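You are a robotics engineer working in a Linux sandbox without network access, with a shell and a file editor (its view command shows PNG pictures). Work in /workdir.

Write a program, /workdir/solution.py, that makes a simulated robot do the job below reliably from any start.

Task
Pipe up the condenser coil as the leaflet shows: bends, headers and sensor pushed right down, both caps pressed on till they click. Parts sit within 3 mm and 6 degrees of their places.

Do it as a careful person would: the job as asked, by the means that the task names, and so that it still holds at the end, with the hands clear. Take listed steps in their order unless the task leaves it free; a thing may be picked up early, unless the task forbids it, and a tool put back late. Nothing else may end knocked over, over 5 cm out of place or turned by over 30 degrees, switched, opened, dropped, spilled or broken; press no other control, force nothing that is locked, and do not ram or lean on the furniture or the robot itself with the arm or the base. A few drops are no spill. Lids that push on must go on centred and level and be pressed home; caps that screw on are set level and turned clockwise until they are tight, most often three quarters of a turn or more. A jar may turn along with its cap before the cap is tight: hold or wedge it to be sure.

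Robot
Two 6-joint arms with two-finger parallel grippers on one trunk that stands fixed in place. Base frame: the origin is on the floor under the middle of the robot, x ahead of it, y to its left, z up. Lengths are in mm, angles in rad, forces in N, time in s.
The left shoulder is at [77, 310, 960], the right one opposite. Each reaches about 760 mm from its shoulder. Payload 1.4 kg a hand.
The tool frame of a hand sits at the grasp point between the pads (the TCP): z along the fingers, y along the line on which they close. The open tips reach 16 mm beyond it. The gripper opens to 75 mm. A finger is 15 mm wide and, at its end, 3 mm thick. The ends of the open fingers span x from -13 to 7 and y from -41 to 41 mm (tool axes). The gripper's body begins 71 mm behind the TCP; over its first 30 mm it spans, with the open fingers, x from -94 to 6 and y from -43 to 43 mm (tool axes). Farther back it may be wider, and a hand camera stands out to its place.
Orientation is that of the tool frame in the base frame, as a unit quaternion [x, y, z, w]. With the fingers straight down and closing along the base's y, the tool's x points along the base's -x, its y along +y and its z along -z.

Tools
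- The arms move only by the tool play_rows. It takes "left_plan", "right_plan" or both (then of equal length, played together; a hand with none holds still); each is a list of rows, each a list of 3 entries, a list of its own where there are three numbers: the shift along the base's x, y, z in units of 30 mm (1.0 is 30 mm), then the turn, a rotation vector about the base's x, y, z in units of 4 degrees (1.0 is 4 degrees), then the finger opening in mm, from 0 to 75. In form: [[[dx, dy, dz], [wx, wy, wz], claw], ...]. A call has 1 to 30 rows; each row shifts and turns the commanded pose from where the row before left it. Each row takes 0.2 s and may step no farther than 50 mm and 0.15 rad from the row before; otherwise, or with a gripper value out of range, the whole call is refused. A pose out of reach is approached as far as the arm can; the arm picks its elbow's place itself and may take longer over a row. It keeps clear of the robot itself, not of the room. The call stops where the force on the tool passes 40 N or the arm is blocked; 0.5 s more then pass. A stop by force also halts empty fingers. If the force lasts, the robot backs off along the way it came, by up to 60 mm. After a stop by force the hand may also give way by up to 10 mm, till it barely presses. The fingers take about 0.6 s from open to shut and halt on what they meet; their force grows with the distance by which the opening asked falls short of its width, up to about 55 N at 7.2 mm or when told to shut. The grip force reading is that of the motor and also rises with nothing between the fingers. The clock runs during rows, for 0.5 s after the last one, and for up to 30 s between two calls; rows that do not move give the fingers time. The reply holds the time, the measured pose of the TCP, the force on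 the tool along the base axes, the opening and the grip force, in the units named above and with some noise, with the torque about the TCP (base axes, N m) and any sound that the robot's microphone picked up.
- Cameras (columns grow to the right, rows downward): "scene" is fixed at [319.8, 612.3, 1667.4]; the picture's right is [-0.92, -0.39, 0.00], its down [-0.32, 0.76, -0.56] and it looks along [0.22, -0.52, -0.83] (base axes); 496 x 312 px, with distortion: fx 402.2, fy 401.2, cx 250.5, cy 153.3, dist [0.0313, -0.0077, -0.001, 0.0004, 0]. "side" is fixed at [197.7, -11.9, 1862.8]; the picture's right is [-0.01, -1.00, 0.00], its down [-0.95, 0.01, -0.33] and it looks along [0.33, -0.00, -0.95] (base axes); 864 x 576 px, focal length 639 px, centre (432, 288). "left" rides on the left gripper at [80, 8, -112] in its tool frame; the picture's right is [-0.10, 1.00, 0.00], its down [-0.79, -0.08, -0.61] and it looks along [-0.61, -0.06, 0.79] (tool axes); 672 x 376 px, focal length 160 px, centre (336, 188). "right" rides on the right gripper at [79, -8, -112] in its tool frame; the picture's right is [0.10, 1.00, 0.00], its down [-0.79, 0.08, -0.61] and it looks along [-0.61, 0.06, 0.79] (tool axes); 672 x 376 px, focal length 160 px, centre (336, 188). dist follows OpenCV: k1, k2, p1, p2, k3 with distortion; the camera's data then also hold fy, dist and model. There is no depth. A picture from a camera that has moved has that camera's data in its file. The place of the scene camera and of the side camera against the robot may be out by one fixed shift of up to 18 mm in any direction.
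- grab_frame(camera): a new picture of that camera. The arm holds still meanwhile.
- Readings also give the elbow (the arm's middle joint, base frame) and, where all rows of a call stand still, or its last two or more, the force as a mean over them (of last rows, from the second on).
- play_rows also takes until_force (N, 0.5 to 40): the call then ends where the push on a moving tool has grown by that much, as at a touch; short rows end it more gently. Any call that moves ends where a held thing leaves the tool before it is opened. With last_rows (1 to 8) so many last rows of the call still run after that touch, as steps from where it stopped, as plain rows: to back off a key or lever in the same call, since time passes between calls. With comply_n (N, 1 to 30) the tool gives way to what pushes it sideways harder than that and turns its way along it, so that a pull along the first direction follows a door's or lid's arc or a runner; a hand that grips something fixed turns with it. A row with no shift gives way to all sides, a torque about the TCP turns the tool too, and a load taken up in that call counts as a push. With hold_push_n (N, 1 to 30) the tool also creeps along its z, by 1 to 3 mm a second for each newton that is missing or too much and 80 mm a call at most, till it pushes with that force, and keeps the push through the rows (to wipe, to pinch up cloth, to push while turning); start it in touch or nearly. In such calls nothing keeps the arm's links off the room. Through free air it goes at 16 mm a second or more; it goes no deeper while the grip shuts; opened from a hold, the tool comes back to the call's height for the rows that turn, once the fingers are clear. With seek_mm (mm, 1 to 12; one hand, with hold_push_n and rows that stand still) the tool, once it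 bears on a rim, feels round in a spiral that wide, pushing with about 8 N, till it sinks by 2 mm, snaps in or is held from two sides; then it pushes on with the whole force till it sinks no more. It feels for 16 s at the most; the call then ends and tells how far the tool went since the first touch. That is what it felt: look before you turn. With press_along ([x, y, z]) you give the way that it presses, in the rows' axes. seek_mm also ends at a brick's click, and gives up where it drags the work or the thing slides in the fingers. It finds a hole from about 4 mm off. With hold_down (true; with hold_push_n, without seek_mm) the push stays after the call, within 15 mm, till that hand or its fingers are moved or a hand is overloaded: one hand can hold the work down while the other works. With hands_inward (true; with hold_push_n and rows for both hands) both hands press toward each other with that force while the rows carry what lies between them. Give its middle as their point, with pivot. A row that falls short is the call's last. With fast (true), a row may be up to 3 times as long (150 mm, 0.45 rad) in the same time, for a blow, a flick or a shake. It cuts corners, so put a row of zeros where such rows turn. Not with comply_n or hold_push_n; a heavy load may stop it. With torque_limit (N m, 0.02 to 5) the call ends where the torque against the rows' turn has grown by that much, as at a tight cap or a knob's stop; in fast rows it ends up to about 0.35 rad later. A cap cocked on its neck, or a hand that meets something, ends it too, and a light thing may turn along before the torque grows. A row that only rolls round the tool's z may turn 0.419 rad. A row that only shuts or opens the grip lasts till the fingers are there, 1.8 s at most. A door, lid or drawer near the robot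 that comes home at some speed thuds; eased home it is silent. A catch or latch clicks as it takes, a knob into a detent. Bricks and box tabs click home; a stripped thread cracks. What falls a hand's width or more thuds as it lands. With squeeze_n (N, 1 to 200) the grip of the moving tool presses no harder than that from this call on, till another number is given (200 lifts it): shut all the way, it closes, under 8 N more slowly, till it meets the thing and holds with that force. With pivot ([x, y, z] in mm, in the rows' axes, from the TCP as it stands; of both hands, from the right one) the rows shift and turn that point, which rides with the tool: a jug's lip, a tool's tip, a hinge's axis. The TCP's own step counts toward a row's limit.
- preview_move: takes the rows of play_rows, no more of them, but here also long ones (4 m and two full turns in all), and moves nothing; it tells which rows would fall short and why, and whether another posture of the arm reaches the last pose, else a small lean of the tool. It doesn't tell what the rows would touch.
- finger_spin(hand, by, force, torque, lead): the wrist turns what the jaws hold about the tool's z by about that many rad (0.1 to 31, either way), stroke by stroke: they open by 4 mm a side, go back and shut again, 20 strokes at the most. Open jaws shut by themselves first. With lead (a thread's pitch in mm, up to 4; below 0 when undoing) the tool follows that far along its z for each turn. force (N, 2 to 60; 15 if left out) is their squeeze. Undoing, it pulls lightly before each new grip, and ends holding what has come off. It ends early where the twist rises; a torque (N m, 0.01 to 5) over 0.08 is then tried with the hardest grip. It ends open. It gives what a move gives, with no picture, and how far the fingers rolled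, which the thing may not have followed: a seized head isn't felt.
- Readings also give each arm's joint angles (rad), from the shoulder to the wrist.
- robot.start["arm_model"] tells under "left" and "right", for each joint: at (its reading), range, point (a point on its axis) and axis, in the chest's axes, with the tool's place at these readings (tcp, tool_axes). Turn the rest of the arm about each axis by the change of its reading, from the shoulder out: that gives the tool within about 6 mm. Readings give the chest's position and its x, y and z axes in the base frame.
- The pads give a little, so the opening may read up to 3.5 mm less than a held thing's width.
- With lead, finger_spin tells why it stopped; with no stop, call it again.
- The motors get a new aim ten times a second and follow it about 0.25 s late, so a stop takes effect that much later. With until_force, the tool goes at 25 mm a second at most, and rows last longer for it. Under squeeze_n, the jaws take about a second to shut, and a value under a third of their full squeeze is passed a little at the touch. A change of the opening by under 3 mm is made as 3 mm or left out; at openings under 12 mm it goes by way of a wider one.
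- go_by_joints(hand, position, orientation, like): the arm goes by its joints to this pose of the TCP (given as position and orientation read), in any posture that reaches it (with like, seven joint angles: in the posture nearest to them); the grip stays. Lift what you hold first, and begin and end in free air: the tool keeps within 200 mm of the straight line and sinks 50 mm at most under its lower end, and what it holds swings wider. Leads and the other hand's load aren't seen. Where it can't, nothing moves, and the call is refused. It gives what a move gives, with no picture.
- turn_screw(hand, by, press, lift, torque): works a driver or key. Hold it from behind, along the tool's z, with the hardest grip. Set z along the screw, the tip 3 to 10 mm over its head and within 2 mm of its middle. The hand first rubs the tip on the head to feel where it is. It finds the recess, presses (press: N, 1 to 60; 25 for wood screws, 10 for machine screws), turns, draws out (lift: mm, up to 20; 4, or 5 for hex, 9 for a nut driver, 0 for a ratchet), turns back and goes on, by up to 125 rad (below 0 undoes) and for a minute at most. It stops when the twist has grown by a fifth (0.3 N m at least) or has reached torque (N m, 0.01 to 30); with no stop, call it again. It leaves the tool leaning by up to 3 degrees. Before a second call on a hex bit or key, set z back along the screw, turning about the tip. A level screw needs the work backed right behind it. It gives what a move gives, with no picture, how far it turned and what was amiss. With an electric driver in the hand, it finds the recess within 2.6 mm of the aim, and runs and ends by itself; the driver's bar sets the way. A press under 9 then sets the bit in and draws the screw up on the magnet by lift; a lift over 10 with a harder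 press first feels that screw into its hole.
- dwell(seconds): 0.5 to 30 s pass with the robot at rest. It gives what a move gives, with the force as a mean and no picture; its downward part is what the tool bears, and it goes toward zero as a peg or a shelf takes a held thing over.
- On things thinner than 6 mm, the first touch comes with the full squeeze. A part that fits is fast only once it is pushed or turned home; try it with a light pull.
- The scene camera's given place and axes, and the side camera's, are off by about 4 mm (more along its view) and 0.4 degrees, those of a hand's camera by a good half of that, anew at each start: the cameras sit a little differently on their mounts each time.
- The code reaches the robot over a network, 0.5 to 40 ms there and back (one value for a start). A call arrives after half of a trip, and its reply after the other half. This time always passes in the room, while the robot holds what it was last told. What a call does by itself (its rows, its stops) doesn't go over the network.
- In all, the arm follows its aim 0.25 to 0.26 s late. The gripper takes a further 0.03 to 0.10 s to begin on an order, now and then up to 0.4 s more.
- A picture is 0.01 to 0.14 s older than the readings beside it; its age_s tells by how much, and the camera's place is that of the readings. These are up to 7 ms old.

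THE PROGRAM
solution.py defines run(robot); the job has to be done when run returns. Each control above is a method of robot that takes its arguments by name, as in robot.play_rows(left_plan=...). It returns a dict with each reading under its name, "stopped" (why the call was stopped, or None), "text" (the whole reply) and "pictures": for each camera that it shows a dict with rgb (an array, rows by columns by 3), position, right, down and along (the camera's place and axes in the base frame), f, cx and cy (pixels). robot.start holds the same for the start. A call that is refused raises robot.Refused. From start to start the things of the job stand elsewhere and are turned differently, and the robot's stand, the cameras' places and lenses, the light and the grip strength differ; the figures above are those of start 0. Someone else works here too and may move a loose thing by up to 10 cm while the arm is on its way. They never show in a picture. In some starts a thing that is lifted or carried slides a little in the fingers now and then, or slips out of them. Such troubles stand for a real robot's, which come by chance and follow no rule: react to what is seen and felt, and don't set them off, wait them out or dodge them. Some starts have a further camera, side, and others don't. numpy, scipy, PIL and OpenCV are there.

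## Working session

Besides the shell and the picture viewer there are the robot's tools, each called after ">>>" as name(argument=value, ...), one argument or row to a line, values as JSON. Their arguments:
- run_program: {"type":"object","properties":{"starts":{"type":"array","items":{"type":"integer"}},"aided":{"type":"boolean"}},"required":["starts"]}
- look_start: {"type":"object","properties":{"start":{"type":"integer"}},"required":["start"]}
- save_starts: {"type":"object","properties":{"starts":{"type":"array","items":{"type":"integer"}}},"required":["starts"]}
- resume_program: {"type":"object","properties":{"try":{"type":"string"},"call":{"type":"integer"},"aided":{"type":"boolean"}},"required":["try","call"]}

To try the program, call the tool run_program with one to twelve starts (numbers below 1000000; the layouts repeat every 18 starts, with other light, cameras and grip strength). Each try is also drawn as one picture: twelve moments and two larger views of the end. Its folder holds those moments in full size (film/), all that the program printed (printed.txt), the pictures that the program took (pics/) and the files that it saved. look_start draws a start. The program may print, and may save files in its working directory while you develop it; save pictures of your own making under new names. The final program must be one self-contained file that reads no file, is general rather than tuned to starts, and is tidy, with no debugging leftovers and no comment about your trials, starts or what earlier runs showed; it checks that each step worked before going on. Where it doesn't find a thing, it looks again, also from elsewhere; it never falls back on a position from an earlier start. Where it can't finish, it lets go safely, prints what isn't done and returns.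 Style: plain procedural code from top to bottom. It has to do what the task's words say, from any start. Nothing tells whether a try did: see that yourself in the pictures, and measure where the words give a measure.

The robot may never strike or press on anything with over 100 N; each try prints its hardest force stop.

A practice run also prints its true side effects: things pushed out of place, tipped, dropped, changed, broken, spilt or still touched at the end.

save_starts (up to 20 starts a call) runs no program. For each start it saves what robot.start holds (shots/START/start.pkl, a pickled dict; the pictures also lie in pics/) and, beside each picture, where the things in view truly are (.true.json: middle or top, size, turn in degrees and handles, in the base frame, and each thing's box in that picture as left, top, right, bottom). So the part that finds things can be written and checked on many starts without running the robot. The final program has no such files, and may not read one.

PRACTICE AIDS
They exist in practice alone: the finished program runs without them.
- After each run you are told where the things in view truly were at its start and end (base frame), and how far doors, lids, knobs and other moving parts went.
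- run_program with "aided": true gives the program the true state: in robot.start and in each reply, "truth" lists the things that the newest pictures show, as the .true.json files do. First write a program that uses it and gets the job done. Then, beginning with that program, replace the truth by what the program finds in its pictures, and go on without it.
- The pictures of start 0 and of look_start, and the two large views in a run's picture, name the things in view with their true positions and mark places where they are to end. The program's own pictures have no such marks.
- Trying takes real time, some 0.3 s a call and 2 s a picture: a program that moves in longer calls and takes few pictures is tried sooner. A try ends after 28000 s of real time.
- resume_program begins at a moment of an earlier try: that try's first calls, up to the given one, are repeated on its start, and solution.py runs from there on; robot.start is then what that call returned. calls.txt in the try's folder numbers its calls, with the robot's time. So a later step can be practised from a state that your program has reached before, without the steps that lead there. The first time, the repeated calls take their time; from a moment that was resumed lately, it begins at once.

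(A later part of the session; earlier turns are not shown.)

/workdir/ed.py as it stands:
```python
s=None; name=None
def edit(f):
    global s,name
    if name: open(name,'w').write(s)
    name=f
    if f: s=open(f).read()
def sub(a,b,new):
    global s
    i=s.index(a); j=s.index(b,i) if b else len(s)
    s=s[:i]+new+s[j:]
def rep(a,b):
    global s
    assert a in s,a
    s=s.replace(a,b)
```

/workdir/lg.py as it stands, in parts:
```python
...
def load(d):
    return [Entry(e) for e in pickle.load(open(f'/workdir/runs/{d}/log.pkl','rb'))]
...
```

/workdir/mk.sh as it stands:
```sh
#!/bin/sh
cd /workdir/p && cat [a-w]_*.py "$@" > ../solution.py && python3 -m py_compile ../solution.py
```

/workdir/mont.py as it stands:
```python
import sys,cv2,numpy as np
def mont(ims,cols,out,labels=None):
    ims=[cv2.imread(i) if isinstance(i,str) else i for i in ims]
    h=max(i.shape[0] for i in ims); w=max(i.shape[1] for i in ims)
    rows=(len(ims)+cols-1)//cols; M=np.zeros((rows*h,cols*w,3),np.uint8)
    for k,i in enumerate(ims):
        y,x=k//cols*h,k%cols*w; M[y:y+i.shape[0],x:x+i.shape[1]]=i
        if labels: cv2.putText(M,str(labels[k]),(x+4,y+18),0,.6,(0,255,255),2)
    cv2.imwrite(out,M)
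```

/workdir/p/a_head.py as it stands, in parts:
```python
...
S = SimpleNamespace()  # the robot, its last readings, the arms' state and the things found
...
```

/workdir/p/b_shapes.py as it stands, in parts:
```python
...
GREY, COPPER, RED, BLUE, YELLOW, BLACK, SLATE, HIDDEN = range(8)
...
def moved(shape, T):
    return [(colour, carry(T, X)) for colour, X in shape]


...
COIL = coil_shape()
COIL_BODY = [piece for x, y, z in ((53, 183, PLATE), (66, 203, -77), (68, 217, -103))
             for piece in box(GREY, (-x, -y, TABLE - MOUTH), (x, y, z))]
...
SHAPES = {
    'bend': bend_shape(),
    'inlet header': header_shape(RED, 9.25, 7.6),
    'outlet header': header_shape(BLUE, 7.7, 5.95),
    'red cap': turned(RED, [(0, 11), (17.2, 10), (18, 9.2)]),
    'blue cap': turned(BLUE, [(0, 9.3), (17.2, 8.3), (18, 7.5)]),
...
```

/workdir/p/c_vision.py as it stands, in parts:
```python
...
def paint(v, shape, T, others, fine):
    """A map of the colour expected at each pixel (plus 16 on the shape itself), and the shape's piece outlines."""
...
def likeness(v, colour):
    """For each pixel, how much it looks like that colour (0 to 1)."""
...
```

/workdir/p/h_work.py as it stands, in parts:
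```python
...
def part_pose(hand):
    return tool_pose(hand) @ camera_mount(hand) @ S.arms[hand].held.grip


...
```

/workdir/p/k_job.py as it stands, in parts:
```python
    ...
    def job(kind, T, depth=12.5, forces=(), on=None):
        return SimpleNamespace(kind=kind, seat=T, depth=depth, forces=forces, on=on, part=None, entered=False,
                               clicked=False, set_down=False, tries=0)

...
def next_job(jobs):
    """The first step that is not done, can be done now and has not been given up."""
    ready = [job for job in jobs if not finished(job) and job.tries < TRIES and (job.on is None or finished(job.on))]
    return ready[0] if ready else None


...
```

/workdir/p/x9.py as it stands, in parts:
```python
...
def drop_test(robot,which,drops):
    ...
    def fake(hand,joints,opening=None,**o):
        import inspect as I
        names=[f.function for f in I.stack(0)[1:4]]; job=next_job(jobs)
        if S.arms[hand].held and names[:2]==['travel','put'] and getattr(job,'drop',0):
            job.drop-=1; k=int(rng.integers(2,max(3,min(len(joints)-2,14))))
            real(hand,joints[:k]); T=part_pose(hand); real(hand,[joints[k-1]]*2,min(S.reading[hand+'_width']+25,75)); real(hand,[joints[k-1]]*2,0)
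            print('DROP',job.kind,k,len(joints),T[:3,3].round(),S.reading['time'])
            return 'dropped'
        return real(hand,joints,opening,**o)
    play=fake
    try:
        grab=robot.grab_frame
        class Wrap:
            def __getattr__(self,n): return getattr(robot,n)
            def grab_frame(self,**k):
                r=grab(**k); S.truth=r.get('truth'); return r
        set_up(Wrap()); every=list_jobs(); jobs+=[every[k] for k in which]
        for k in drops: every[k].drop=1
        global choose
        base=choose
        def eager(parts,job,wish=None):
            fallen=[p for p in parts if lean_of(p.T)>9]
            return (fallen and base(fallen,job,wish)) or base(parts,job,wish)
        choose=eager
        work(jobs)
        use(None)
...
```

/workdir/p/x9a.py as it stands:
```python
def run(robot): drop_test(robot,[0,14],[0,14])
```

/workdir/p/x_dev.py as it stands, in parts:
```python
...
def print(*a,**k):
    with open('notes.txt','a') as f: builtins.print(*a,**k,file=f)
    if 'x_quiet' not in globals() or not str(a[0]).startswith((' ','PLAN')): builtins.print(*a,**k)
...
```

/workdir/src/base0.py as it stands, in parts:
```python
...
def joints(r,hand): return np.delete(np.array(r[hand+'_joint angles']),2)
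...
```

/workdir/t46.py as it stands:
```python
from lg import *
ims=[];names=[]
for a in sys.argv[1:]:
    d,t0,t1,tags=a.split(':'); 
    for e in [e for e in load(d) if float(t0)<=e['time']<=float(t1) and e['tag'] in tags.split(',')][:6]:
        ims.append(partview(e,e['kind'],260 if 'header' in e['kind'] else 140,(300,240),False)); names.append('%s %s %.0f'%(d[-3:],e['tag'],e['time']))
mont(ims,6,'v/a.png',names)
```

```bash
cd /workdir && for f in runs/0[2-4]*/notes.txt; do n=$(grep -c "left the tool" $f); m=$(grep -c DROP $f); t=$(grep -c thud $f); [ $((n+t)) -gt 0 ] && echo "$f left:$n drop:$m thud:$t  $(grep -B3 -m1 'left the tool' $f | awk '{print $1}' | tr '\n' ' ')"; done; ls runs | awk -F_ '{print $1}' | uniq -c | tail -24 | tr '\n' ' '
```

```text
runs/025_start113/notes.txt left:1 drop:0 thud:0  settle found grip STOP 
runs/026_start104/notes.txt left:0 drop:0 thud:6  
runs/026_start113/notes.txt left:1 drop:0 thud:6  settle found grip STOP 
runs/027_start205/notes.txt left:2 drop:0 thud:0  hover sunk sunk STOP 
runs/027_start206/notes.txt left:2 drop:0 thud:0  settle found grip STOP 
runs/027_start207/notes.txt left:1 drop:0 thud:0  settle found grip STOP 
runs/027_start211/notes.txt left:1 drop:0 thud:0  sunk sunk wiggled STOP 
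runs/028_start217/notes.txt left:2 drop:2 thud:1  held slid rest STOP 
runs/028_start224/notes.txt left:0 drop:2 thud:10  
runs/028_start226/notes.txt left:0 drop:2 thud:1  
runs/029_start219/notes.txt left:1 drop:0 thud:25  found aside grip STOP 
runs/031_start219/notes.txt left:1 drop:0 thud:1  chest chest heard: stopped 
runs/034_start238/notes.txt left:1 drop:0 thud:0  grip lifted stroke STOP 
runs/035_start254/notes.txt left:1 drop:0 thud:1  hover sunk sunk STOP 
runs/035_start260/notes.txt left:1 drop:0 thud:0  sunk sunk wiggled STOP 
runs/045_start302/notes.txt left:1 drop:0 thud:0  found aside grip STOP 
      2 024       4 025       6 026      12 027       3 028       8 029       1 030       1 031       1 032       1 033       8 034       8 035       1 036       1 037       2 038       1 039       1 040       1 041       1 042       8 043       1 044       8 045       2 046       8 047 
```

```bash
cd /workdir && cat > /tmp/e1.py <<'E'
exec(open('ed.py').read())
edit('p/x9.py')
sub("        names=","        return real(hand,joints,opening,**o)","""        names=[f.function for f in I.stack(0)[1:5]]; job=next_job(jobs)
        if S.arms[hand].held and getattr(job,'drop',0) and (names[:2]==['travel','put'] or names==['glide','settle','lift','attempt'] and job.early):
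            job.drop-=1; k=int(rng.integers(2,max(3,min(len(joints)-2,14)))) if names[0]=='travel' else int(rng.integers(5,len(joints)-10))
            real(hand,joints[:k]); T=part_pose(hand); real(hand,[joints[k-1]]*2,min(S.reading[hand+'_width']+12,75)); real(hand,[joints[k-1]]*2,0)
            print('DROP',job.kind,names[0],k,len(joints),T[:3,3].round(),S.reading['time'],S.reading[hand+'_width'])
            return 'dropped'
""")
rep("every[k].drop=1","every[k].drop=1; every[k].early=rng.random()<0.6")
edit(None)
E
python3 /tmp/e1.py; echo "def run(robot): drop_test(robot,[0,4,7,10,11,12,13,14],[0,4,7,10,13,14])" > p/x9a.py; ./mk.sh x_dev.py x9.py x9a.py
```

```text
(no output)
```

>>> run_program(
  starts=[325,326,330,333,334,337,339,340],
  aided=true,
)

```text
start 325: the program ran to its end; ended at 1764 s after 615 calls; force stops 0; side effects: none; picture: runs/048_start325/film.png
truly, at the start (base frame, mm): copper coil bend middle [464.0, 195.0, 766.0], turned -2.0 degrees; copper coil bend middle [462.0, 153.0, 766.0], turned -2.0 degrees; copper coil bend middle [461.0, 111.0, 766.0], turned -2.0 degrees; copper coil bend middle [460.0, 69.0, 766.0], turned -2.0 degrees; copper coil bend middle [459.0, 27.0, 766.0], turned -2.0 degrees; copper coil bend middle [458.0, -15.0, 766.0], turned -2.0 degrees; copper coil bend middle [457.0, -57.0, 766.0], turned -2.0 degrees; copper coil bend middle [455.0, -99.0, 766.0], turned -2.0 degrees; copper coil bend middle [454.0, -141.0, 766.0], turned -2.0 degrees; copper coil bend middle [422.0, -255.0, 761.0], turned 59.0 degrees; inlet header middle [629.0, 277.0, 793.0], turned -27.0 degrees; outlet header middle [643.0, -254.0, 793.0], turned 2.0 degrees; yellow coil sensor middle [513.0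, -315.0, 767.0], turned -144.0 degrees; red header cap middle [726.0, 407.0, 749.0], turned 99.0 degrees; blue header cap middle [575.0, -410.0, 749.0], turned 81.0 degrees; bend holder block middle [458.0, 6.0, 747.0], turned -92.0 degrees
truly, at the end (base frame, mm): copper coil bend middle [638.0, 86.0, 862.0], turned 91.0 degrees; copper coil bend middle [461.0, 153.0, 766.0], turned -1.0 degrees; copper coil bend middle [460.0, 111.0, 766.0], turned -1.0 degrees; copper coil bend middle [459.0, 69.0, 766.0], turned -1.0 degrees; copper coil bend middle [458.0, 27.0, 766.0], turned -1.0 degrees; copper coil bend middle [457.0, -15.0, 766.0], turned -1.0 degrees; copper coil bend middle [456.0, -57.0, 766.0], turned -1.0 degrees; copper coil bend middle [455.0, -99.0, 766.0], turned -1.0 degrees; copper coil bend middle [622.0, 19.0, 862.0], turned 29.0 degrees; copper coil bend middle [572.0, 86.0, 862.0], turned 90.0 degrees; inlet header middle [638.0, 67.0, 889.0], turned -90.0 degrees; outlet header middle [572.0, -47.0, 889.0], turned 90.0 degrees; yellow coil sensor middle [635.0, -167.0, 862.0], turned -130.0 degrees; red header cap middle [638.0, 67.0, 931.0], turned 55.0 degrees; blue header cap middle [572.0, -47.0, 931.0], turned 76.0 degrees; sensor holder block middle [570.0, -345.0, 747.0], turned -90.0 degrees
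DROP bend glide 16 29 [448. 187. 785.] 109.1 0.0
bend: the arm is held up 109.1 []
DROP bend glide 17 29 [ 408. -264.  776.] 522.8 0.0
bend: the arm is held up 522.8 []
DROP bend glide 8 29 [ 439. -154.  768.] 746.0 0.0
bend: the arm is held up 746.0 []
DROP inlet header glide 10 29 [608. 266. 765.] 943.5 14.8
inlet header: the arm is held up 943.5 []
DROP blue cap glide 7 29 [ 562. -421.  755.] 1375.3 0.0
blue cap: the arm is held up 1375.3 []
DROP sensor glide 16 29 [ 496. -327.  782.] 1576.0 0.0
sensor: the arm is held up 1576.0 []
done 11111111 1764.2

start 326: the program ran to its end; ended at 2687 s after 908 calls; force stops 0; side effects: none; picture: runs/048_start326/film.png
truly, at the start (base frame, mm): copper coil bend middle [467.0, 172.0, 766.0], turned 3.0 degrees; copper coil bend middle [469.0, 130.0, 766.0], turned 3.0 degrees; copper coil bend middle [471.0, 88.0, 766.0], turned 3.0 degrees; copper coil bend middle [473.0, 46.0, 766.0], turned 3.0 degrees; copper coil bend middle [475.0, 4.0, 766.0], turned 3.0 degrees; copper coil bend middle [477.0, -38.0, 766.0], turned 3.0 degrees; copper coil bend middle [479.0, -80.0, 766.0], turned 3.0 degrees; copper coil bend middle [482.0, -122.0, 766.0], turned 3.0 degrees; copper coil bend middle [484.0, -164.0, 766.0], turned 3.0 degrees; copper coil bend middle [486.0, -206.0, 766.0], turned 3.0 degrees; inlet header middle [666.0, 281.0, 793.0], turned 3.0 degrees; outlet header middle [682.0, -258.0, 793.0], turned 0.0 degrees; yellow coil sensor middle [540.0, -254.0, 767.0], turned -176.0 degrees; red header cap middle [705.0, 344.0, 749.0], turned -115.0 degrees; blue header cap middle [666.0, -418.0, 749.0], turned 157.0 degrees
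truly, at the end (base frame, mm): copper coil bend middle [688.0, 85.0, 862.0], turned -90.0 degrees; copper coil bend middle [622.0, 86.0, 862.0], turned 90.0 degrees; copper coil bend middle [472.0, 88.0, 766.0], turned 2.0 degrees; copper coil bend middle [473.0, 46.0, 766.0], turned 2.0 degrees; copper coil bend middle [475.0, 4.0, 766.0], turned 2.0 degrees; copper coil bend middle [476.0, -38.0, 766.0], turned 2.0 degrees; copper coil bend middle [478.0, -80.0, 766.0], turned 2.0 degrees; copper coil bend middle [479.0, -122.0, 766.0], turned 2.0 degrees; copper coil bend middle [481.0, -164.0, 766.0], turned 2.0 degrees; copper coil bend middle [672.0, 19.0, 862.0], turned 30.0 degrees; inlet header middle [688.0, 67.0, 889.0], turned -90.0 degrees; outlet header middle [622.0, -48.0, 889.0], turned 90.0 degrees; yellow coil sensor middle [685.0, -167.0, 862.0], turned -166.0 degrees; red header cap middle [688.0, 67.0, 931.0], turned -115.0 degrees; blue header cap middle [622.0, -48.0, 931.0], turned 1.0 degrees; sensor holder block middle [620.0, -345.0, 747.0], turned -90.0 degrees
DROP bend glide 8 29 [452. 159. 768.] 114.6 0.0
bend: the arm is held up 114.6 []
DROP bend glide 15 29 [460. 114. 785.] 550.3 0.0
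bend: the arm is held up 550.3 []
DROP bend glide 8 29 [ 467. -220.  772.] 748.9 0.0
bend: the arm is held up 748.9 []
bend: there is no place to leave the part 976.7 []
DROP inlet header travel 4 24 [663. 211. 803.] 1206.3 0.0
inlet header: the part is not in the hand 1214.0 []
inlet header: the part is not seen where it was left 1489.3 []
DROP blue cap glide 12 29 [ 649. -435.  771.] 2003.8 0.0
blue cap: the arm is held up 2003.8 []
DROP sensor glide 9 29 [ 525. -265.  760.] 2387.8 8.4
sensor: the arm is held up 2387.8 []
done 11111111 2686.7

start 330: the program ran to its end; ended at 3349 s after 1140 calls; force stops 2, the hardest at 48 N; side effects: none; picture: runs/048_start330/film.png
truly, at the start (base frame, mm): copper coil bend middle [485.0, 240.0, 766.0], turned 1.0 degrees; copper coil bend middle [486.0, 198.0, 766.0], turned 1.0 degrees; copper coil bend middle [487.0, 156.0, 766.0], turned 1.0 degrees; copper coil bend middle [488.0, 114.0, 766.0], turned 1.0 degrees; copper coil bend middle [489.0, 72.0, 766.0], turned 1.0 degrees; copper coil bend middle [490.0, 30.0, 766.0], turned 1.0 degrees; copper coil bend middle [491.0, -12.0, 766.0], turned 1.0 degrees; copper coil bend middle [492.0, -54.0, 766.0], turned 1.0 degrees; copper coil bend middle [493.0, -96.0, 766.0], turned 1.0 degrees; copper coil bend middle [397.0, -116.0, 761.0], turned 67.0 degrees; inlet header middle [752.0, 279.0, 793.0], turned -6.0 degrees; outlet header middle [665.0, -255.0, 793.0], turned -1.0 degrees; yellow coil sensor middle [475.0, -292.0, 767.0], turned -11.0 degrees; red header cap middle [754.0, 376.0, 749.0], turned 63.0 degrees; blue header cap middle [671.0, -309.0, 749.0], turned -77.0 degrees
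truly, at the end (base frame, mm): copper coil bend middle [622.0, 86.0, 862.0], turned -90.0 degrees; copper coil bend middle [688.0, 85.0, 862.0], turned 90.0 degrees; copper coil bend middle [487.0, 156.0, 766.0], turned 1.0 degrees; copper coil bend middle [488.0, 114.0, 766.0], turned 1.0 degrees; copper coil bend middle [489.0, 72.0, 766.0], turned 1.0 degrees; copper coil bend middle [490.0, 30.0, 766.0], turned 1.0 degrees; copper coil bend middle [491.0, -12.0, 766.0], turned 1.0 degrees; copper coil bend middle [492.0, -54.0, 766.0], turned 1.0 degrees; copper coil bend middle [493.0, -96.0, 766.0], turned 1.0 degrees; copper coil bend middle [421.0, -245.0, 746.0], turned 59.0 degrees; inlet header middle [688.0, 67.0, 889.0], turned 90.0 degrees; outlet header middle [622.0, -48.0, 889.0], turned 90.0 degrees; yellow coil sensor middle [685.0, -167.0, 862.0], turned 49.0 degrees; red header cap middle [688.0, 67.0, 931.0], turned 32.0 degrees; blue header cap middle [622.0, -48.0, 931.0], turned -104.0 degrees; sensor holder block middle [620.0, -345.0, 747.0], turned -90.0 degrees
DROP bend travel 13 33 [595. 197. 874.] 112.5 0.0
bend: the part is not in the hand 120.7 []
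DROP bend glide 14 29 [365. 275. 783.] 734.0 0.0
bend: the arm is held up 734.0 []
DROP bend travel 4 24 [ 475. -105.  838.] 937.9 0.0
bend: the part is not in the hand 946.0 []
bend: the part is not where it was 1239.1 []
bend: the part is not where it was 1502.6 []
bend: the part is not where it was 2030.7 []
DROP inlet header glide 9 29 [751. 269. 759.] 2236.1 14.6
inlet header: the arm is held up 2236.1 []
DROP blue cap travel 4 20 [ 680. -257.  841.] 2766.1 0.0
blue cap: the part is not in the hand 2772.5 []
DROP sensor glide 5 29 [ 481. -298.  752.] 3062.0 14.3
sensor: the arm is held up 3062.0 []
done 11011111 3348.8

start 333: the program ran to its end; ended at 2024 s after 701 calls; force stops 0; side effects: none; picture: runs/048_start333/film.png
truly, at the start (base frame, mm): copper coil bend middle [477.0, 308.0, 761.0], turned 167.0 degrees; copper coil bend middle [483.0, 233.0, 766.0], turned -2.0 degrees; copper coil bend middle [482.0, 191.0, 766.0], turned -2.0 degrees; copper coil bend middle [480.0, 149.0, 766.0], turned -2.0 degrees; copper coil bend middle [479.0, 107.0, 766.0], turned -2.0 degrees; copper coil bend middle [477.0, 65.0, 766.0], turned -2.0 degrees; copper coil bend middle [476.0, 23.0, 766.0], turned -2.0 degrees; copper coil bend middle [474.0, -19.0, 766.0], turned -2.0 degrees; copper coil bend middle [473.0, -61.0, 766.0], turned -2.0 degrees; copper coil bend middle [471.0, -103.0, 766.0], turned -2.0 degrees; inlet header middle [626.0, 411.0, 793.0], turned 8.0 degrees; outlet header middle [679.0, -152.0, 793.0], turned 1.0 degrees; yellow coil sensor middle [562.0, -215.0, 767.0], turned 166.0 degrees; red header cap middle [704.0, 501.0, 749.0], turned 134.0 degrees; blue header cap middle [490.0, -324.0, 749.0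], turned -6.0 degrees
truly, at the end (base frame, mm): copper coil bend middle [622.0, 186.0, 862.0], turned 90.0 degrees; copper coil bend middle [370.0, 324.0, 761.0], turned 59.0 degrees; copper coil bend middle [688.0, 186.0, 862.0], turned 90.0 degrees; copper coil bend middle [480.0, 149.0, 766.0], turned -2.0 degrees; copper coil bend middle [479.0, 107.0, 766.0], turned -2.0 degrees; copper coil bend middle [477.0, 65.0, 766.0], turned -2.0 degrees; copper coil bend middle [671.0, 119.0, 862.0], turned 31.0 degrees; copper coil bend middle [474.0, -19.0, 766.0], turned -2.0 degrees; copper coil bend middle [473.0, -61.0, 766.0], turned -2.0 degrees; copper coil bend middle [471.0, -103.0, 766.0], turned -2.0 degrees; inlet header middle [688.0, 167.0, 889.0], turned -90.0 degrees; outlet header middle [622.0, 52.0, 889.0], turned 90.0 degrees; yellow coil sensor middle [658.0, -203.0, 748.0], turned 97.0 degrees; red header cap middle [688.0, 167.0, 931.0], turned 118.0 degrees; blue header cap middle [622.0, 52.0, 931.0], turned 16.0 degrees; header holder block middle [621.0, 410.0, 747.0], turned -83.0 degrees
DROP bend glide 11 29 [488. 238. 774.] 113.0 0.0
bend: the arm is held up 113.0 []
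DROP bend glide 6 29 [476. 313. 757.] 395.8 0.0
bend: the arm is held up 395.8 []
DROP bend travel 11 30 [577. 182. 952.] 863.6 0.0
bend: the part is not in the hand 871.7 ['heard: thud']
DROP inlet header travel 6 31 [622. 374. 855.] 1338.5 0.0
inlet header: the part is not in the hand 1346.1 ['heard: thud']
DROP blue cap travel 5 25 [ 574. -251.  855.] 1745.0 0.0
blue cap: the part is not in the hand 1753.0 ['heard: thud']
DROP sensor glide 6 29 [ 560. -214.  759.] 1944.9 0.0
sensor: the arm is held up 1944.9 []
done 11111111 2023.7

start 334: the program ran to its end; ended at 3857 s after 1341 calls; force stops 0; side effects: none; picture: runs/048_start334/film.png
truly, at the start (base frame, mm): copper coil bend middle [506.0, 180.0, 766.0], turned 3.0 degrees; copper coil bend middle [508.0, 138.0, 766.0], turned 3.0 degrees; copper coil bend middle [510.0, 96.0, 766.0], turned 3.0 degrees; copper coil bend middle [512.0, 54.0, 766.0], turned 3.0 degrees; copper coil bend middle [515.0, 12.0, 766.0], turned 3.0 degrees; copper coil bend middle [517.0, -30.0, 766.0], turned 3.0 degrees; copper coil bend middle [519.0, -72.0, 766.0], turned 3.0 degrees; copper coil bend middle [521.0, -114.0, 766.0], turned 3.0 degrees; copper coil bend middle [523.0, -156.0, 766.0], turned 3.0 degrees; copper coil bend middle [525.0, -197.0, 766.0], turned 3.0 degrees; inlet header middle [655.0, 273.0, 793.0], turned -7.0 degrees; outlet header middle [718.0, -252.0, 793.0], turned 2.0 degrees; yellow coil sensor middle [458.0, -277.0, 767.0], turned 98.0 degrees; red header cap middle [516.0, 331.0, 749.0], turned 67.0 degrees; blue header cap middle [562.0, -337.0, 749.0], turned 71.0 degrees
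truly, at the end (base frame, mm): copper coil bend middle [306.0, 203.0, 746.0], turned -27.0 degrees; copper coil bend middle [688.0, 86.0, 862.0], turned 90.0 degrees; copper coil bend middle [568.0, 60.0, 746.0], turned -180.0 degrees; copper coil bend middle [622.0, 86.0, 862.0], turned 90.0 degrees; copper coil bend middle [508.0, 14.0, 766.0], turned 4.0 degrees; copper coil bend middle [511.0, -28.0, 766.0], turned 4.0 degrees; copper coil bend middle [514.0, -70.0, 766.0], turned 4.0 degrees; copper coil bend middle [517.0, -112.0, 766.0], turned 4.0 degrees; copper coil bend middle [380.0, -139.0, 761.0], turned -59.0 degrees; copper coil bend middle [672.0, 19.0, 862.0], turned 30.0 degrees; inlet header middle [688.0, 67.0, 889.0], turned -90.0 degrees; outlet header middle [622.0, -48.0, 889.0], turned 90.0 degrees; yellow coil sensor middle [685.0, -167.0, 862.0], turned -65.0 degrees; red header cap middle [688.0, 67.0, 931.0], turned 38.0 degrees; blue header cap middle [881.0, -153.0, 749.0], turned -167.0 degrees; sensor holder block middle [620.0, -345.0, 747.0], turned -90.0 degrees
DROP bend travel 2 32 [488. 171. 822.] 116.7 0.0
bend: the part is not in the hand 124.1 []
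DROP bend travel 8 24 [549.  95. 856.] 418.6 0.0
bend: the part is not in the hand 426.7 ['heard: thud']
DROP bend travel 2 21 [ 512. -206.  823.] 727.1 0.0
bend: the part is not in the hand 734.4 []
bend: the part is not in the hand 1005.0 []
bend: the part is not where it was 1504.2 []
DROP inlet header glide 13 29 [638. 259. 772.] 1828.6 14.6
inlet header: the arm is held up 1828.6 []
DROP blue cap travel 6 22 [ 615. -238.  888.] 2383.1 0.0
blue cap: the part is not in the hand 2391.2 ['heard: thud']
blue cap: the part is not found 2659.4 []
blue cap: the part is not found 2933.5 []
blue cap: the part is not found 3190.9 []
DROP sensor glide 14 29 [ 405. -356.  789.] 3478.7 0.0
sensor: the arm is held up 3478.7 []
done 11111101 3856.7

start 337: the program ran to its end; ended at 2122 s after 738 calls; force stops 0; side effects: none; picture: runs/048_start337/film.png
truly, at the start (base frame, mm): copper coil bend middle [493.0, 142.0, 766.0], turned -4.0 degrees; copper coil bend middle [490.0, 100.0, 766.0], turned -4.0 degrees; copper coil bend middle [487.0, 58.0, 766.0], turned -4.0 degrees; copper coil bend middle [483.0, 16.0, 766.0], turned -4.0 degrees; copper coil bend middle [480.0, -26.0, 766.0], turned -4.0 degrees; copper coil bend middle [477.0, -68.0, 766.0], turned -4.0 degrees; copper coil bend middle [473.0, -110.0, 766.0], turned -4.0 degrees; copper coil bend middle [470.0, -151.0, 766.0], turned -4.0 degrees; copper coil bend middle [467.0, -193.0, 766.0], turned -4.0 degrees; copper coil bend middle [565.0, -234.0, 761.0], turned -78.0 degrees; inlet header middle [654.0, 249.0, 793.0], turned -15.0 degrees; outlet header middle [656.0, -303.0, 793.0], turned 0.0 degrees; yellow coil sensor middle [560.0, -363.0, 767.0], turned 70.0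 degrees; red header cap middle [577.0, 352.0, 749.0], turned 148.0 degrees; blue header cap middle [725.0, -440.0, 749.0], turned 108.0 degrees; bend holder block middle [478.0, -47.0, 747.0], turned -94.0 degrees
truly, at the end (base frame, mm): copper coil bend middle [688.0, 35.0, 862.0], turned 91.0 degrees; copper coil bend middle [490.0, 100.0, 766.0], turned -5.0 degrees; copper coil bend middle [486.0, 58.0, 766.0], turned -5.0 degrees; copper coil bend middle [483.0, 16.0, 766.0], turned -5.0 degrees; copper coil bend middle [480.0, -26.0, 766.0], turned -5.0 degrees; copper coil bend middle [476.0, -68.0, 766.0], turned -5.0 degrees; copper coil bend middle [473.0, -109.0, 766.0], turned -5.0 degrees; copper coil bend middle [470.0, -151.0, 766.0], turned -5.0 degrees; copper coil bend middle [672.0, -31.0, 862.0], turned 30.0 degrees; copper coil bend middle [622.0, 36.0, 862.0], turned -90.0 degrees; inlet header middle [688.0, 17.0, 889.0], turned -90.0 degrees; outlet header middle [622.0, -98.0, 889.0], turned 90.0 degrees; yellow coil sensor middle [685.0, -217.0, 862.0], turned 26.0 degrees; red header cap middle [688.0, 17.0, 931.0], turned 165.0 degrees; blue header cap middle [622.0, -98.0, 931.0], turned 26.0 degrees; sensor holder block middle [620.0, -395.0, 747.0], turned -90.0 degrees
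DROP bend glide 14 29 [469. 140. 784.] 105.4 0.0
bend: the arm is held up 105.4 []
DROP bend glide 6 29 [ 547. -238.  762.] 335.9 0.0
bend: the arm is held up 335.9 []
DROP bend glide 13 31 [ 451. -194.  777.] 757.9 0.0
bend: the arm is held up 757.9 []
DROP inlet header glide 17 29 [632. 243. 778.] 1092.2 0.0
inlet header: the arm is held up 1092.2 []
DROP blue cap glide 15 29 [ 710. -438.  773.] 1544.5 0.0
blue cap: the arm is held up 1544.5 []
DROP sensor glide 16 29 [ 539. -368.  781.] 1857.4 0.0
sensor: the arm is held up 1857.4 []
done 11111111 2121.5

start 339: the program ran to its end; ended at 3813 s after 1296 calls; force stops 0; side effects: none; picture: runs/048_start339/film.png
truly, at the start (base frame, mm): copper coil bend middle [523.0, 290.0, 766.0], turned -12.0 degrees; copper coil bend middle [515.0, 249.0, 766.0], turned -12.0 degrees; copper coil bend middle [506.0, 208.0, 766.0], turned -12.0 degrees; copper coil bend middle [497.0, 167.0, 766.0], turned -12.0 degrees; copper coil bend middle [489.0, 126.0, 766.0], turned -12.0 degrees; copper coil bend middle [480.0, 85.0, 766.0], turned -12.0 degrees; copper coil bend middle [471.0, 44.0, 766.0], turned -12.0 degrees; copper coil bend middle [463.0, 3.0, 766.0], turned -12.0 degrees; copper coil bend middle [454.0, -38.0, 766.0], turned -12.0 degrees; copper coil bend middle [478.0, -153.0, 761.0], turned 136.0 degrees; inlet header middle [688.0, 376.0, 793.0], turned -6.0 degrees; outlet header middle [690.0, -159.0, 793.0], turned -1.0 degrees; yellow coil sensor middle [635.0, -380.0, 767.0], turned -5.0 degrees; red header cap middle [522.0, 416.0, 749.0], turned 66.0 degrees; blue header cap middle [706.0, -257.0, 749.0], turned 103.0 degrees
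truly, at the end (base frame, mm): copper coil bend middle [688.0, 186.0, 862.0], turned -90.0 degrees; copper coil bend middle [404.0, 342.0, 761.0], turned -1.0 degrees; copper coil bend middle [622.0, 185.0, 862.0], turned 90.0 degrees; copper coil bend middle [671.0, 119.0, 862.0], turned 31.0 degrees; copper coil bend middle [466.0, 133.0, 766.0], turned -15.0 degrees; copper coil bend middle [456.0, 92.0, 766.0], turned -15.0 degrees; copper coil bend middle [445.0, 52.0, 766.0], turned -15.0 degrees; copper coil bend middle [435.0, 11.0, 766.0], turned -15.0 degrees; copper coil bend middle [424.0, -30.0, 766.0], turned -15.0 degrees; copper coil bend middle [478.0, -153.0, 761.0], turned 136.0 degrees; inlet header middle [688.0, 167.0, 889.0], turned 90.0 degrees; outlet header middle [622.0, 53.0, 889.0], turned 90.0 degrees; yellow coil sensor middle [685.0, -67.0, 862.0], turned -17.0 degrees; red header cap middle [688.0, 167.0, 931.0], turned 68.0 degrees; blue header cap middle [670.0, -59.0, 844.0], turned 122.0 degrees; bend holder block middle [461.0, 113.0, 747.0], turned -105.0 degrees
DROP bend travel 13 25 [621. 270. 921.] 171.6 0.0
bend: the part is not in the hand 179.9 []
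DROP bend glide 13 29 [512. 273. 786.] 646.8 0.0
bend: the arm is held up 646.8 []
DROP bend glide 5 29 [481. 193. 755.] 1045.5 11.0
bend: the arm is held up 1045.5 []
DROP inlet header travel 7 26 [671. 395. 970.] 1439.8 0.0
inlet header: the part is not in the hand 1448.4 ['heard: thud']
inlet header: the part is not seen where it was left 1782.3 []
DROP blue cap travel 9 21 [668. -38. 913.] 2293.7 0.0
blue cap: the part is not in the hand 2301.0 []
blue cap: the part is out of reach 2447.0 []
blue cap: the part is out of reach 2596.2 []
blue cap: the part is out of reach 2841.2 []
DROP sensor travel 4 17 [ 680. -266.  821.] 3146.9 0.0
sensor: the part is not in the hand 3155.0 []
sensor: the part is not where it was 3407.3 []
done 11111101 3813.2

start 340: the program ran to its end; ended at 6293 s after 2031 calls; force stops 3, the hardest at 44 N; side effects: none; picture: runs/048_start340/film.png
truly, at the start (base frame, mm): copper coil bend middle [456.0, 243.0, 766.0], turned 0.0 degrees; copper coil bend middle [456.0, 201.0, 766.0], turned 0.0 degrees; copper coil bend middle [456.0, 159.0, 766.0], turned 0.0 degrees; copper coil bend middle [456.0, 117.0, 766.0], turned 0.0 degrees; copper coil bend middle [456.0, 75.0, 766.0], turned 0.0 degrees; copper coil bend middle [457.0, 33.0, 766.0], turned 0.0 degrees; copper coil bend middle [457.0, -9.0, 766.0], turned 0.0 degrees; copper coil bend middle [457.0, -51.0, 766.0], turned 0.0 degrees; copper coil bend middle [457.0, -93.0, 766.0], turned 0.0 degrees; copper coil bend middle [457.0, -135.0, 766.0], turned 0.0 degrees; inlet header middle [626.0, 281.0, 793.0], turned 18.0 degrees; outlet header middle [735.0, -272.0, 793.0], turned -8.0 degrees; yellow coil sensor middle [511.0, -331.0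, 767.0], turned -14.0 degrees; red header cap middle [727.0, 382.0, 749.0], turned -55.0 degrees; blue header cap middle [521.0, -266.0, 749.0], turned 9.0 degrees; bend holder block middle [457.0, 54.0, 747.0], turned -90.0 degrees
truly, at the end (base frame, mm): copper coil bend middle [638.0, 86.0, 862.0], turned -90.0 degrees; copper coil bend middle [572.0, 86.0, 862.0], turned 90.0 degrees; copper coil bend middle [351.0, 149.0, 766.0], turned 18.0 degrees; copper coil bend middle [364.0, 109.0, 766.0], turned 18.0 degrees; copper coil bend middle [378.0, 69.0, 766.0], turned 18.0 degrees; copper coil bend middle [391.0, 29.0, 766.0], turned 18.0 degrees; copper coil bend middle [404.0, -11.0, 766.0], turned 17.0 degrees; copper coil bend middle [416.0, -51.0, 766.0], turned 19.0 degrees; copper coil bend middle [621.0, 19.0, 862.0], turned 30.0 degrees; copper coil bend middle [416.0, 369.0, 746.0], turned 30.0 degrees; inlet header middle [643.0, 290.0, 749.0], turned 0.0 degrees; outlet header middle [572.0, -48.0, 889.0], turned -90.0 degrees; yellow coil sensor middle [635.0, -167.0, 862.0], turned 15.0 degrees; red header cap middle [727.0, 382.0, 749.0], turned -55.0 degrees; blue header cap middle [572.0, -48.0, 931.0], turned 68.0 degrees; header holder block middle [516.0, 369.0, 747.0], turned -49.0 degrees
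DROP bend travel 6 31 [498. 231. 824.] 110.6 0.0
bend: the part is not in the hand 118.3 []
bend: the part is not where it was 436.8 []
bend: the part is not where it was 667.1 []
bend: the part is not where it was 949.7 []
DROP bend glide 6 29 [451. 196. 766.] 1396.8 10.7
bend: the arm is held up 1396.8 []
DROP bend travel 10 20 [550. -64. 918.] 1700.6 0.0
bend: the part is not in the hand 1708.9 ['heard: thud']
bend: the part is not where it was 2007.0 []
bend: the part is not where it was 2359.4 []
bend: the part is not where it was 2565.9 []
bend: the part is not where it was 2885.6 []
bend: the arm is held up 3085.1 []
inlet header: there is no place to leave the part 3824.1 []
there is no place to leave the part
there is no place to leave the part
inlet header: the part is not seen where it was left 4121.8 []
inlet header: the part is not seen where it was left 4398.1 []
inlet header: the part is not seen where it was left 4660.9 []
inlet header: the part is not seen where it was left 4928.3 []
inlet header: the part is not seen where it was left 5258.8 []
DROP blue cap glide 18 29 [ 513. -275.  782.] 5584.5 0.0
blue cap: the arm is held up 5584.5 []
DROP sensor glide 12 29 [ 500. -338.  776.] 5987.1 0.0
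sensor: the arm is held up 5987.1 []
done 11101011 6293.4
```

```bash
cd /workdir; tail -32 runs/048_start333/notes.txt | cut -c1-200; python3 t46.py 048_start333:1940:2030:free,held,slid,pre
```

```text
    held True [-0.42  0.94 -0.22] 0.88 50 [ 0.21 -0.2   0.27 -0.16  0.69  0.  ] 16.5
    hover [ 0.21 -0.55  8.75] [0.21 0.01] 0.58
    settle [0.36 1.46 1.51]
    settle [-0.83  0.73  1.97]
    settle [0.08 0.44 0.67]
    held True [-0.02  0.14 -0.01] 0.9 52 [ 0.21 -0.18  0.26 -0.18  0.69  0.  ] 16.5
    hover [ 0.64 -0.4   0.28] [0.08 0.08] 0.75
    sunk [-1.02 -0.79  4.64] [0.24 0.26]
    sunk [1.08 0.11 1.38] [-0.34 -0.2 ]
    held True [-0.3  -0.52  0.04] 0.85 28 [ 0.05 -0.07  0.08 -0.16  0.2  -0.  ] 16.5
    centred [ 2.97 -0.55  1.41] [-1.2  -0.47] 3.02
    thrust 16 [-0.57 -0.84 -1.15] []
    thrust 20 [-3.34  1.34 -2.76] ['heard: snap']
    seen outlet header 1 True 0.76 360 [ 0.08 -0.22  0.45] [-0.1   0.27]
PLAN 1922s  sensor right 121 [ 562. -211.  741.] lean 0 tilt 52 cant 0 15.7 41.7 margin [60. 20.] gap [8. 8.] sight 1.0 
    found 1.0 150 [-3.34 -1.17  0.51 -0.03 -0.    0.01]
    settle [0.37 0.24 0.33]
    found 0.97 115 [ 0.61 -0.41 -0.83 -0.    0.02  0.01]
    settle [-1.18  0.52 -0.7 ]
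    found 0.96 110 [ 0.22  0.07 -0.42 -0.    0.05  0.01]
    aside [-0.86 -0.39  0.9 ]
    grip 14.8 15.7
DROP sensor glide 6 29 [ 560. -214.  759.] 1944.9 0.0
sensor: the arm is held up 1944.9 []
    seen sensor 2 True 0.27 61 [-0.11 -0.14  2.09] [-0.32 -2.82]
    seen sensor 1 True 0.3 37 [ 0.04 -0.2   2.38] [ 0.68 -2.41]
    seen sensor 1 True 0.32 33 [-0.04 -0.21  1.16] [ 0.05 -2.67]
    seen sensor 3 True 0.3 42 [ 0.01 -0.13  0.22] [ 0.9  -2.02]
    seen sensor 1 True 0.0 0 [0. 0. 0.] [0. 0.]
    seen sensor 1 True 0.59 29 [-0.03 -0.1   0.85] [-0.01 -1.33]
    survey [] ben 0.72 0.92 ben 0.63 0.88 ben 0.60 0.92 ben 0.60 0.94 ben 0.60 0.93 ben 0.59 0.87 ben 0.56 0.90
done 11111111 2023.7
```

View /workdir/v/a.png

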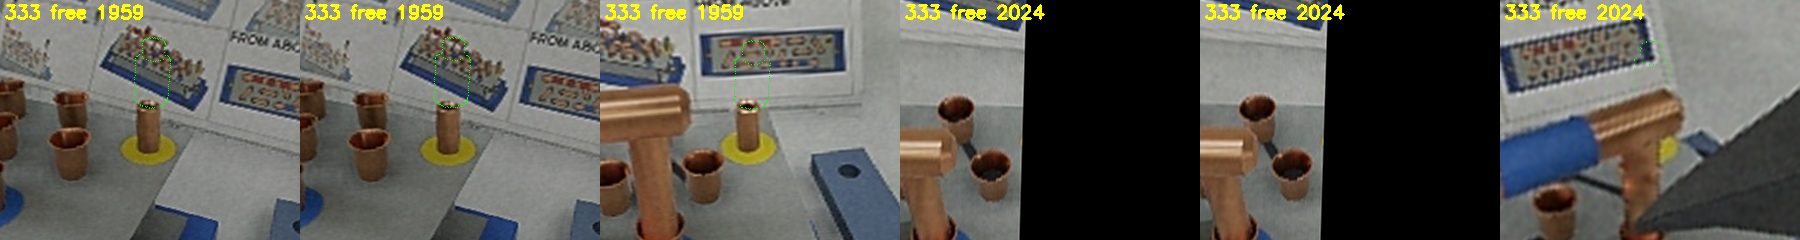

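```bash
cd /workdir && cat > t71.py <<'E'
from lg import *
import glob,collections
def coloured(v, shape, T, others):
    label = paint(v, shape, T, others, 1)[0]
    x=np.concatenate([likeness(v, c)[label == c + 16] for c in (COPPER, RED, BLUE, YELLOW)])
    return x.mean() if len(x) else 0, len(x)
R=collections.defaultdict(list)
for d in sorted(glob.glob('runs/04[78]_*')):
    d=d[5:]; notes=[l.split() for l in open(f'runs/{d}/notes.txt') if l.startswith('    seen')]
    E=[e for e in load(d) if e['tag']=='free']
    assert len(E)==len(notes)
    for e,n in zip(E,notes):
        i=[k for k,w in enumerate(n) if w in('True','False')][0]; score,count=float(n[i+1]),int(n[i+2])
        T=e['Tp']; oth=[x for k,t in e['parts'] if t is not None and np.linalg.norm(t[:3,3]-T[:3,3])>8 for x in moved(SHAPES[k],t)]+moved(COIL+COIL_BODY,e['coil'])
        c,a=coloured(e['v'],SHAPES[e['kind']],T,oth)
        R[e['kind'],score>0.55 and count>25].append((round(float(c),2),score,count,d[-3:],round(e['time'])))
for k in sorted(R):
    r=sorted(R[k]); print(k,len(r),r[:7] if k[1] else r[::-1][:7])
E
python3 t71.py
```

```text
('bend', False) 204 [(0.87, 0.61, 22, '317', 1553), (0.87, 0.6, 25, '317', 1553), (0.86, 0.0, 0, '339', 725), (0.67, 0.22, 32, '339', 665), (0.66, 0.23, 35, '339', 665), (0.66, 0.17, 62, '339', 665), (0.65, 0.33, 51, '333', 417)]
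('bend', True) 183 [(0.34, 0.56, 130, '310', 1480), (0.53, 0.95, 195, '291', 1522), (0.55, 0.92, 229, '320', 1692), (0.56, 0.86, 175, '296', 1477), (0.56, 0.88, 258, '310', 1480), (0.62, 0.88, 145, '313', 1870), (0.63, 0.92, 228, '317', 1570)]
('inlet header', False) 62 [(0.17, 0.16, 76, '340', 3852), (0.12, 0.15, 109, '340', 3852), (0.12, 0.11, 198, '340', 3852), (0.11, 0.23, 94, '340', 5001), (0.11, 0.23, 89, '340', 3910), (0.1, 0.25, 100, '340', 4198), (0.1, 0.25, 99, '340', 4473)]
('inlet header', True) 38 [(0.68, 0.87, 1129, '260', 1379), (0.68, 0.88, 1005, '296', 1477), (0.71, 0.91, 1152, '291', 1522), (0.73, 0.85, 794, '296', 1039), (0.73, 0.86, 612, '296', 1230), (0.75, 0.86, 560, '310', 1156), (0.75, 0.87, 648, '291', 1297)]
('outlet header', True) 40 [(0.74, 0.87, 834, '291', 1522), (0.75, 0.8, 970, '296', 1477), (0.75, 0.89, 436, '337', 1833), (0.76, 0.88, 426, '291', 1387), (0.78, 0.81, 1037, '260', 1379), (0.79, 0.75, 283, '292', 1118), (0.79, 0.81, 298, '296', 1334)]
('sensor', False) 42 [(0.01, 0.53, 26, '339', 3479), (0.01, 0.39, 33, '326', 2505), (0.01, 0.36, 32, '339', 3479), (0.01, 0.26, 25, '334', 3562), (0.01, 0.22, 14, '326', 2505), (0.01, 0.18, 34, '326', 2505), (0.01, 0.17, 35, '340', 6005)]
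('sensor', True) 24 [(0.0, 0.59, 29, '333', 2024), (0.76, 0.98, 121, '334', 3851), (0.78, 0.86, 101, '337', 2116), (0.81, 0.79, 140, '317', 1570), (0.81, 0.92, 119, '296', 1436), (0.82, 0.8, 162, '320', 1692), (0.83, 0.86, 310, '296', 1477)]
```

```bash
cd /workdir && grep -n "^[a-zA-Z]\|STOP\|stray\|maybe\|rest\|stood\|grip\|survey" runs/048_start330/notes.txt | sed -n 14,80p | cut -c1-190
```

```text
73:    stray bend 0.68 724 [362.5  273.07 746.15] [ 0.01  1.   -0.01] flat 0.67 713
74:PLAN 461s VIA bend left 148 [363. 273. 746.] lean 90 tilt 40 cant 0 50.8 66.8 margin [46. 46.] gap [2. 2.] sight 1.0 
92:    STOP stopped in row 5 (left hand): the force on the tool passed its limit at 40 N (the readings are from after the stop); the commanded pose is now the measured one
97:    STOP stopped in row 1 (left hand): the force on the tool passed its limit at 48 N (the readings are from after the stop); the commanded pose is now the measured one
98:    grip 61.7 50.8
117:    grip 49.3 50.8
121:    rest 156.74 [370. 270. 740.] 7.0
125:    stood [-3.06  2.26  0.94] [-0.07 -7.83]
126:PLAN 624s  bend left 99 [488. 188. 746.] lean 0 tilt 54 cant 0 50.8 66.8 margin [15. 35.] gap [4. 4.] sight 1.0 
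136:    grip 49.3 50.8
154:PLAN 701s  bend left 109 [367. 269. 740.] lean 0 tilt 38 cant 0 50.8 66.8 margin [11. 30.] gap [6. 4.] sight 1.0 
162:    grip 49.3 50.8
163:DROP bend glide 14 29 [365. 275. 783.] 734.0 0.0
164:bend: the arm is held up 734.0 []
169:    survey [] inl 0.60 0.86 out 0.59 0.90 ben 0.76 0.94 ben 0.67 0.93 ben 0.64 0.93 ben 0.63 0.95 ben 0.62 0.95 ben 0.62 0.94 ben 0.62 0.86 ben 0.61 0.91 ben 0.61 0.91 red 0.82 0.88 blu 
170:PLAN 811s  bend left 108 [370. 274. 741.] lean 0 tilt 36 cant 0 50.8 66.8 margin [10. 22.] gap [6. 4.] sight 1.0 
178:    grip 49.3 50.8
193:PLAN 897s  bend right 108 [ 399. -126.  741.] lean 0 tilt 57 cant 0 12.7 28.7 margin [28. 23.] gap [ 6. 12.] sight 1.0 
200:    grip 10.8 12.7
204:    grip 11.2 12.7
206:DROP bend travel 4 24 [ 475. -105.  838.] 937.9 0.0
207:bend: the part is not in the hand 946.0 []
213:    survey [('bend', 1)] inl 0.62 0.88 out 0.60 0.87 ben 0.65 0.94 ben 0.63 0.94 ben 0.62 0.96 ben 0.62 0.92 ben 0.61 0.92 ben 0.61 0.94 ben 0.61 0.94 red 0.86 0.90 blu 0.93 0.99 sen 0.8
214:    maybe bend 0.64 [ 438.04 -240.43  745.18]
217:    stray bend 0.85 917 [ 446.96 -263.37  746.87] [-0.   -1.   -0.02] flat 0.85 911
218:PLAN 1115s VIA bend right 148 [ 447. -263.  747.] lean 91 tilt 48 cant 0 50.8 66.8 margin [21. 21.] gap [2. 2.] sight 1.0 
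240:    grip 49.3 50.8
244:    rest 157.37 [ 400. -240.  740.] 7.0
248:    stood [ 3.35 -0.    0.76] [-0.35  6.84]
249:PLAN 1232s  bend right 110 [ 403. -237.  740.] lean 0 tilt 57 cant 0 12.7 28.7 margin [22. 23.] gap [ 6. 12.] sight 1.0 
252:bend: the part is not where it was 1239.1 []
257:    survey [('bend', 1)] inl 0.62 0.88 out 0.60 0.88 ben 0.65 0.94 ben 0.63 0.95 ben 0.62 0.93 ben 0.61 0.94 ben 0.61 0.95 ben 0.61 0.93 ben 0.60 0.93 red 0.87 0.88 blu 0.93 0.99 sen 0.8
258:    maybe bend 0.63 [ 406.08 -199.18  744.48]
260:    stray bend 0.72 832 [ 405.72 -227.54  746.57] [-0.01  1.   -0.03] flat 0.71 819
261:PLAN 1392s VIA bend right 85 [ 406. -228.  747.] lean 91 tilt -4 cant -1 55.5 71.5 margin [47. 47.] gap [4. 4.] sight 1.0 
268:    grip 53.9 55.5
271:    rest -12.13 [ 400.  -240.   746.4] 90.0
275:    stood [-1.89 -1.88 -0.44] [57.29  0.02]
278:    stray bend 0.84 988 [ 399.33 -241.97  746.66] [-0.01  1.   -0.02] flat 0.83 991
279:PLAN 1460s VIA bend right 88 [ 399. -242.  747.] lean 91 tilt -4 cant 0 55.5 71.5 margin [47. 47.] gap [4. 4.] sight 1.0 
286:    grip 52.7 55.5
290:    grip 43.4 55.5
294:bend: the part is not where it was 1502.6 []
299:    survey [('bend', 1)] inl 0.62 0.87 out 0.60 0.89 ben 0.66 0.91 ben 0.63 0.94 ben 0.63 0.95 ben 0.61 0.94 ben 0.61 0.94 ben 0.61 0.92 ben 0.61 0.92 red 0.87 0.89 blu 0.93 1.00 sen 0.8
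300:    maybe bend 0.68 [ 443.27 -221.17  744.85]
302:    stray bend 0.86 1039 [ 416.6  -214.52  746.41] [ 0.    1.   -0.02] flat 0.84 1014
303:PLAN 1664s VIA bend right 84 [ 417. -214.  746.] lean 91 tilt -12 cant 0 55.5 71.5 margin [46. 46.] gap [4. 4.] sight 1.0 
310:    grip 53.3 55.5
314:    grip 53.3 55.5
318:    grip 53.3 55.5
321:    rest -15.63 [ 400.  -240.   746.4] 90.0
325:    stood [-0.16 -1.88  0.29] [57.3  -0.15]
326:    stray bend 0.77 849 [ 401.4  -242.81  746.55] [ 0.   -1.   -0.02] flat 0.76 851
327:PLAN 1752s VIA bend right 86 [ 401. -243.  746.] lean 91 tilt -16 cant 0 55.5 71.5 margin [30. 30.] gap [4. 4.] sight 1.0 
334:    grip 53.0 55.5
338:    grip 53.3 55.5
343:    grip 53.3 55.5
346:    rest -15.63 [ 400.  -240.   746.4] 90.0
350:    stood [ 0.13  0.64 -0.4 ] [57.3  -0.11]
352:    stray bend 0.93 1015 [ 421.31 -238.4   746.7 ] [-0.   -1.   -0.02] flat 0.92 1011
353:PLAN 1841s VIA bend right 84 [ 421. -238.  747.] lean 91 tilt -16 cant 0 55.5 71.5 margin [22. 22.] gap [4. 4.] sight 1.0 
360:    grip 53.3 55.5
364:    grip 53.6 55.5
368:    rest -15.63 [ 400.  -240.   746.4] 90.0
372:    stood [-1.16 -0.81 -0.13] [-28.8   49.53]
375:    stray bend 0.79 882 [ 399.92 -242.11  746.71] [-0.   -1.   -0.01] flat 0.79 872
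376:PLAN 1927s VIA bend right 165 [ 400. -242.  747.] lean 90 tilt -40 cant 0 50.8 66.8 margin [30. 30.] gap [2. 2.] sight 1.0 
```

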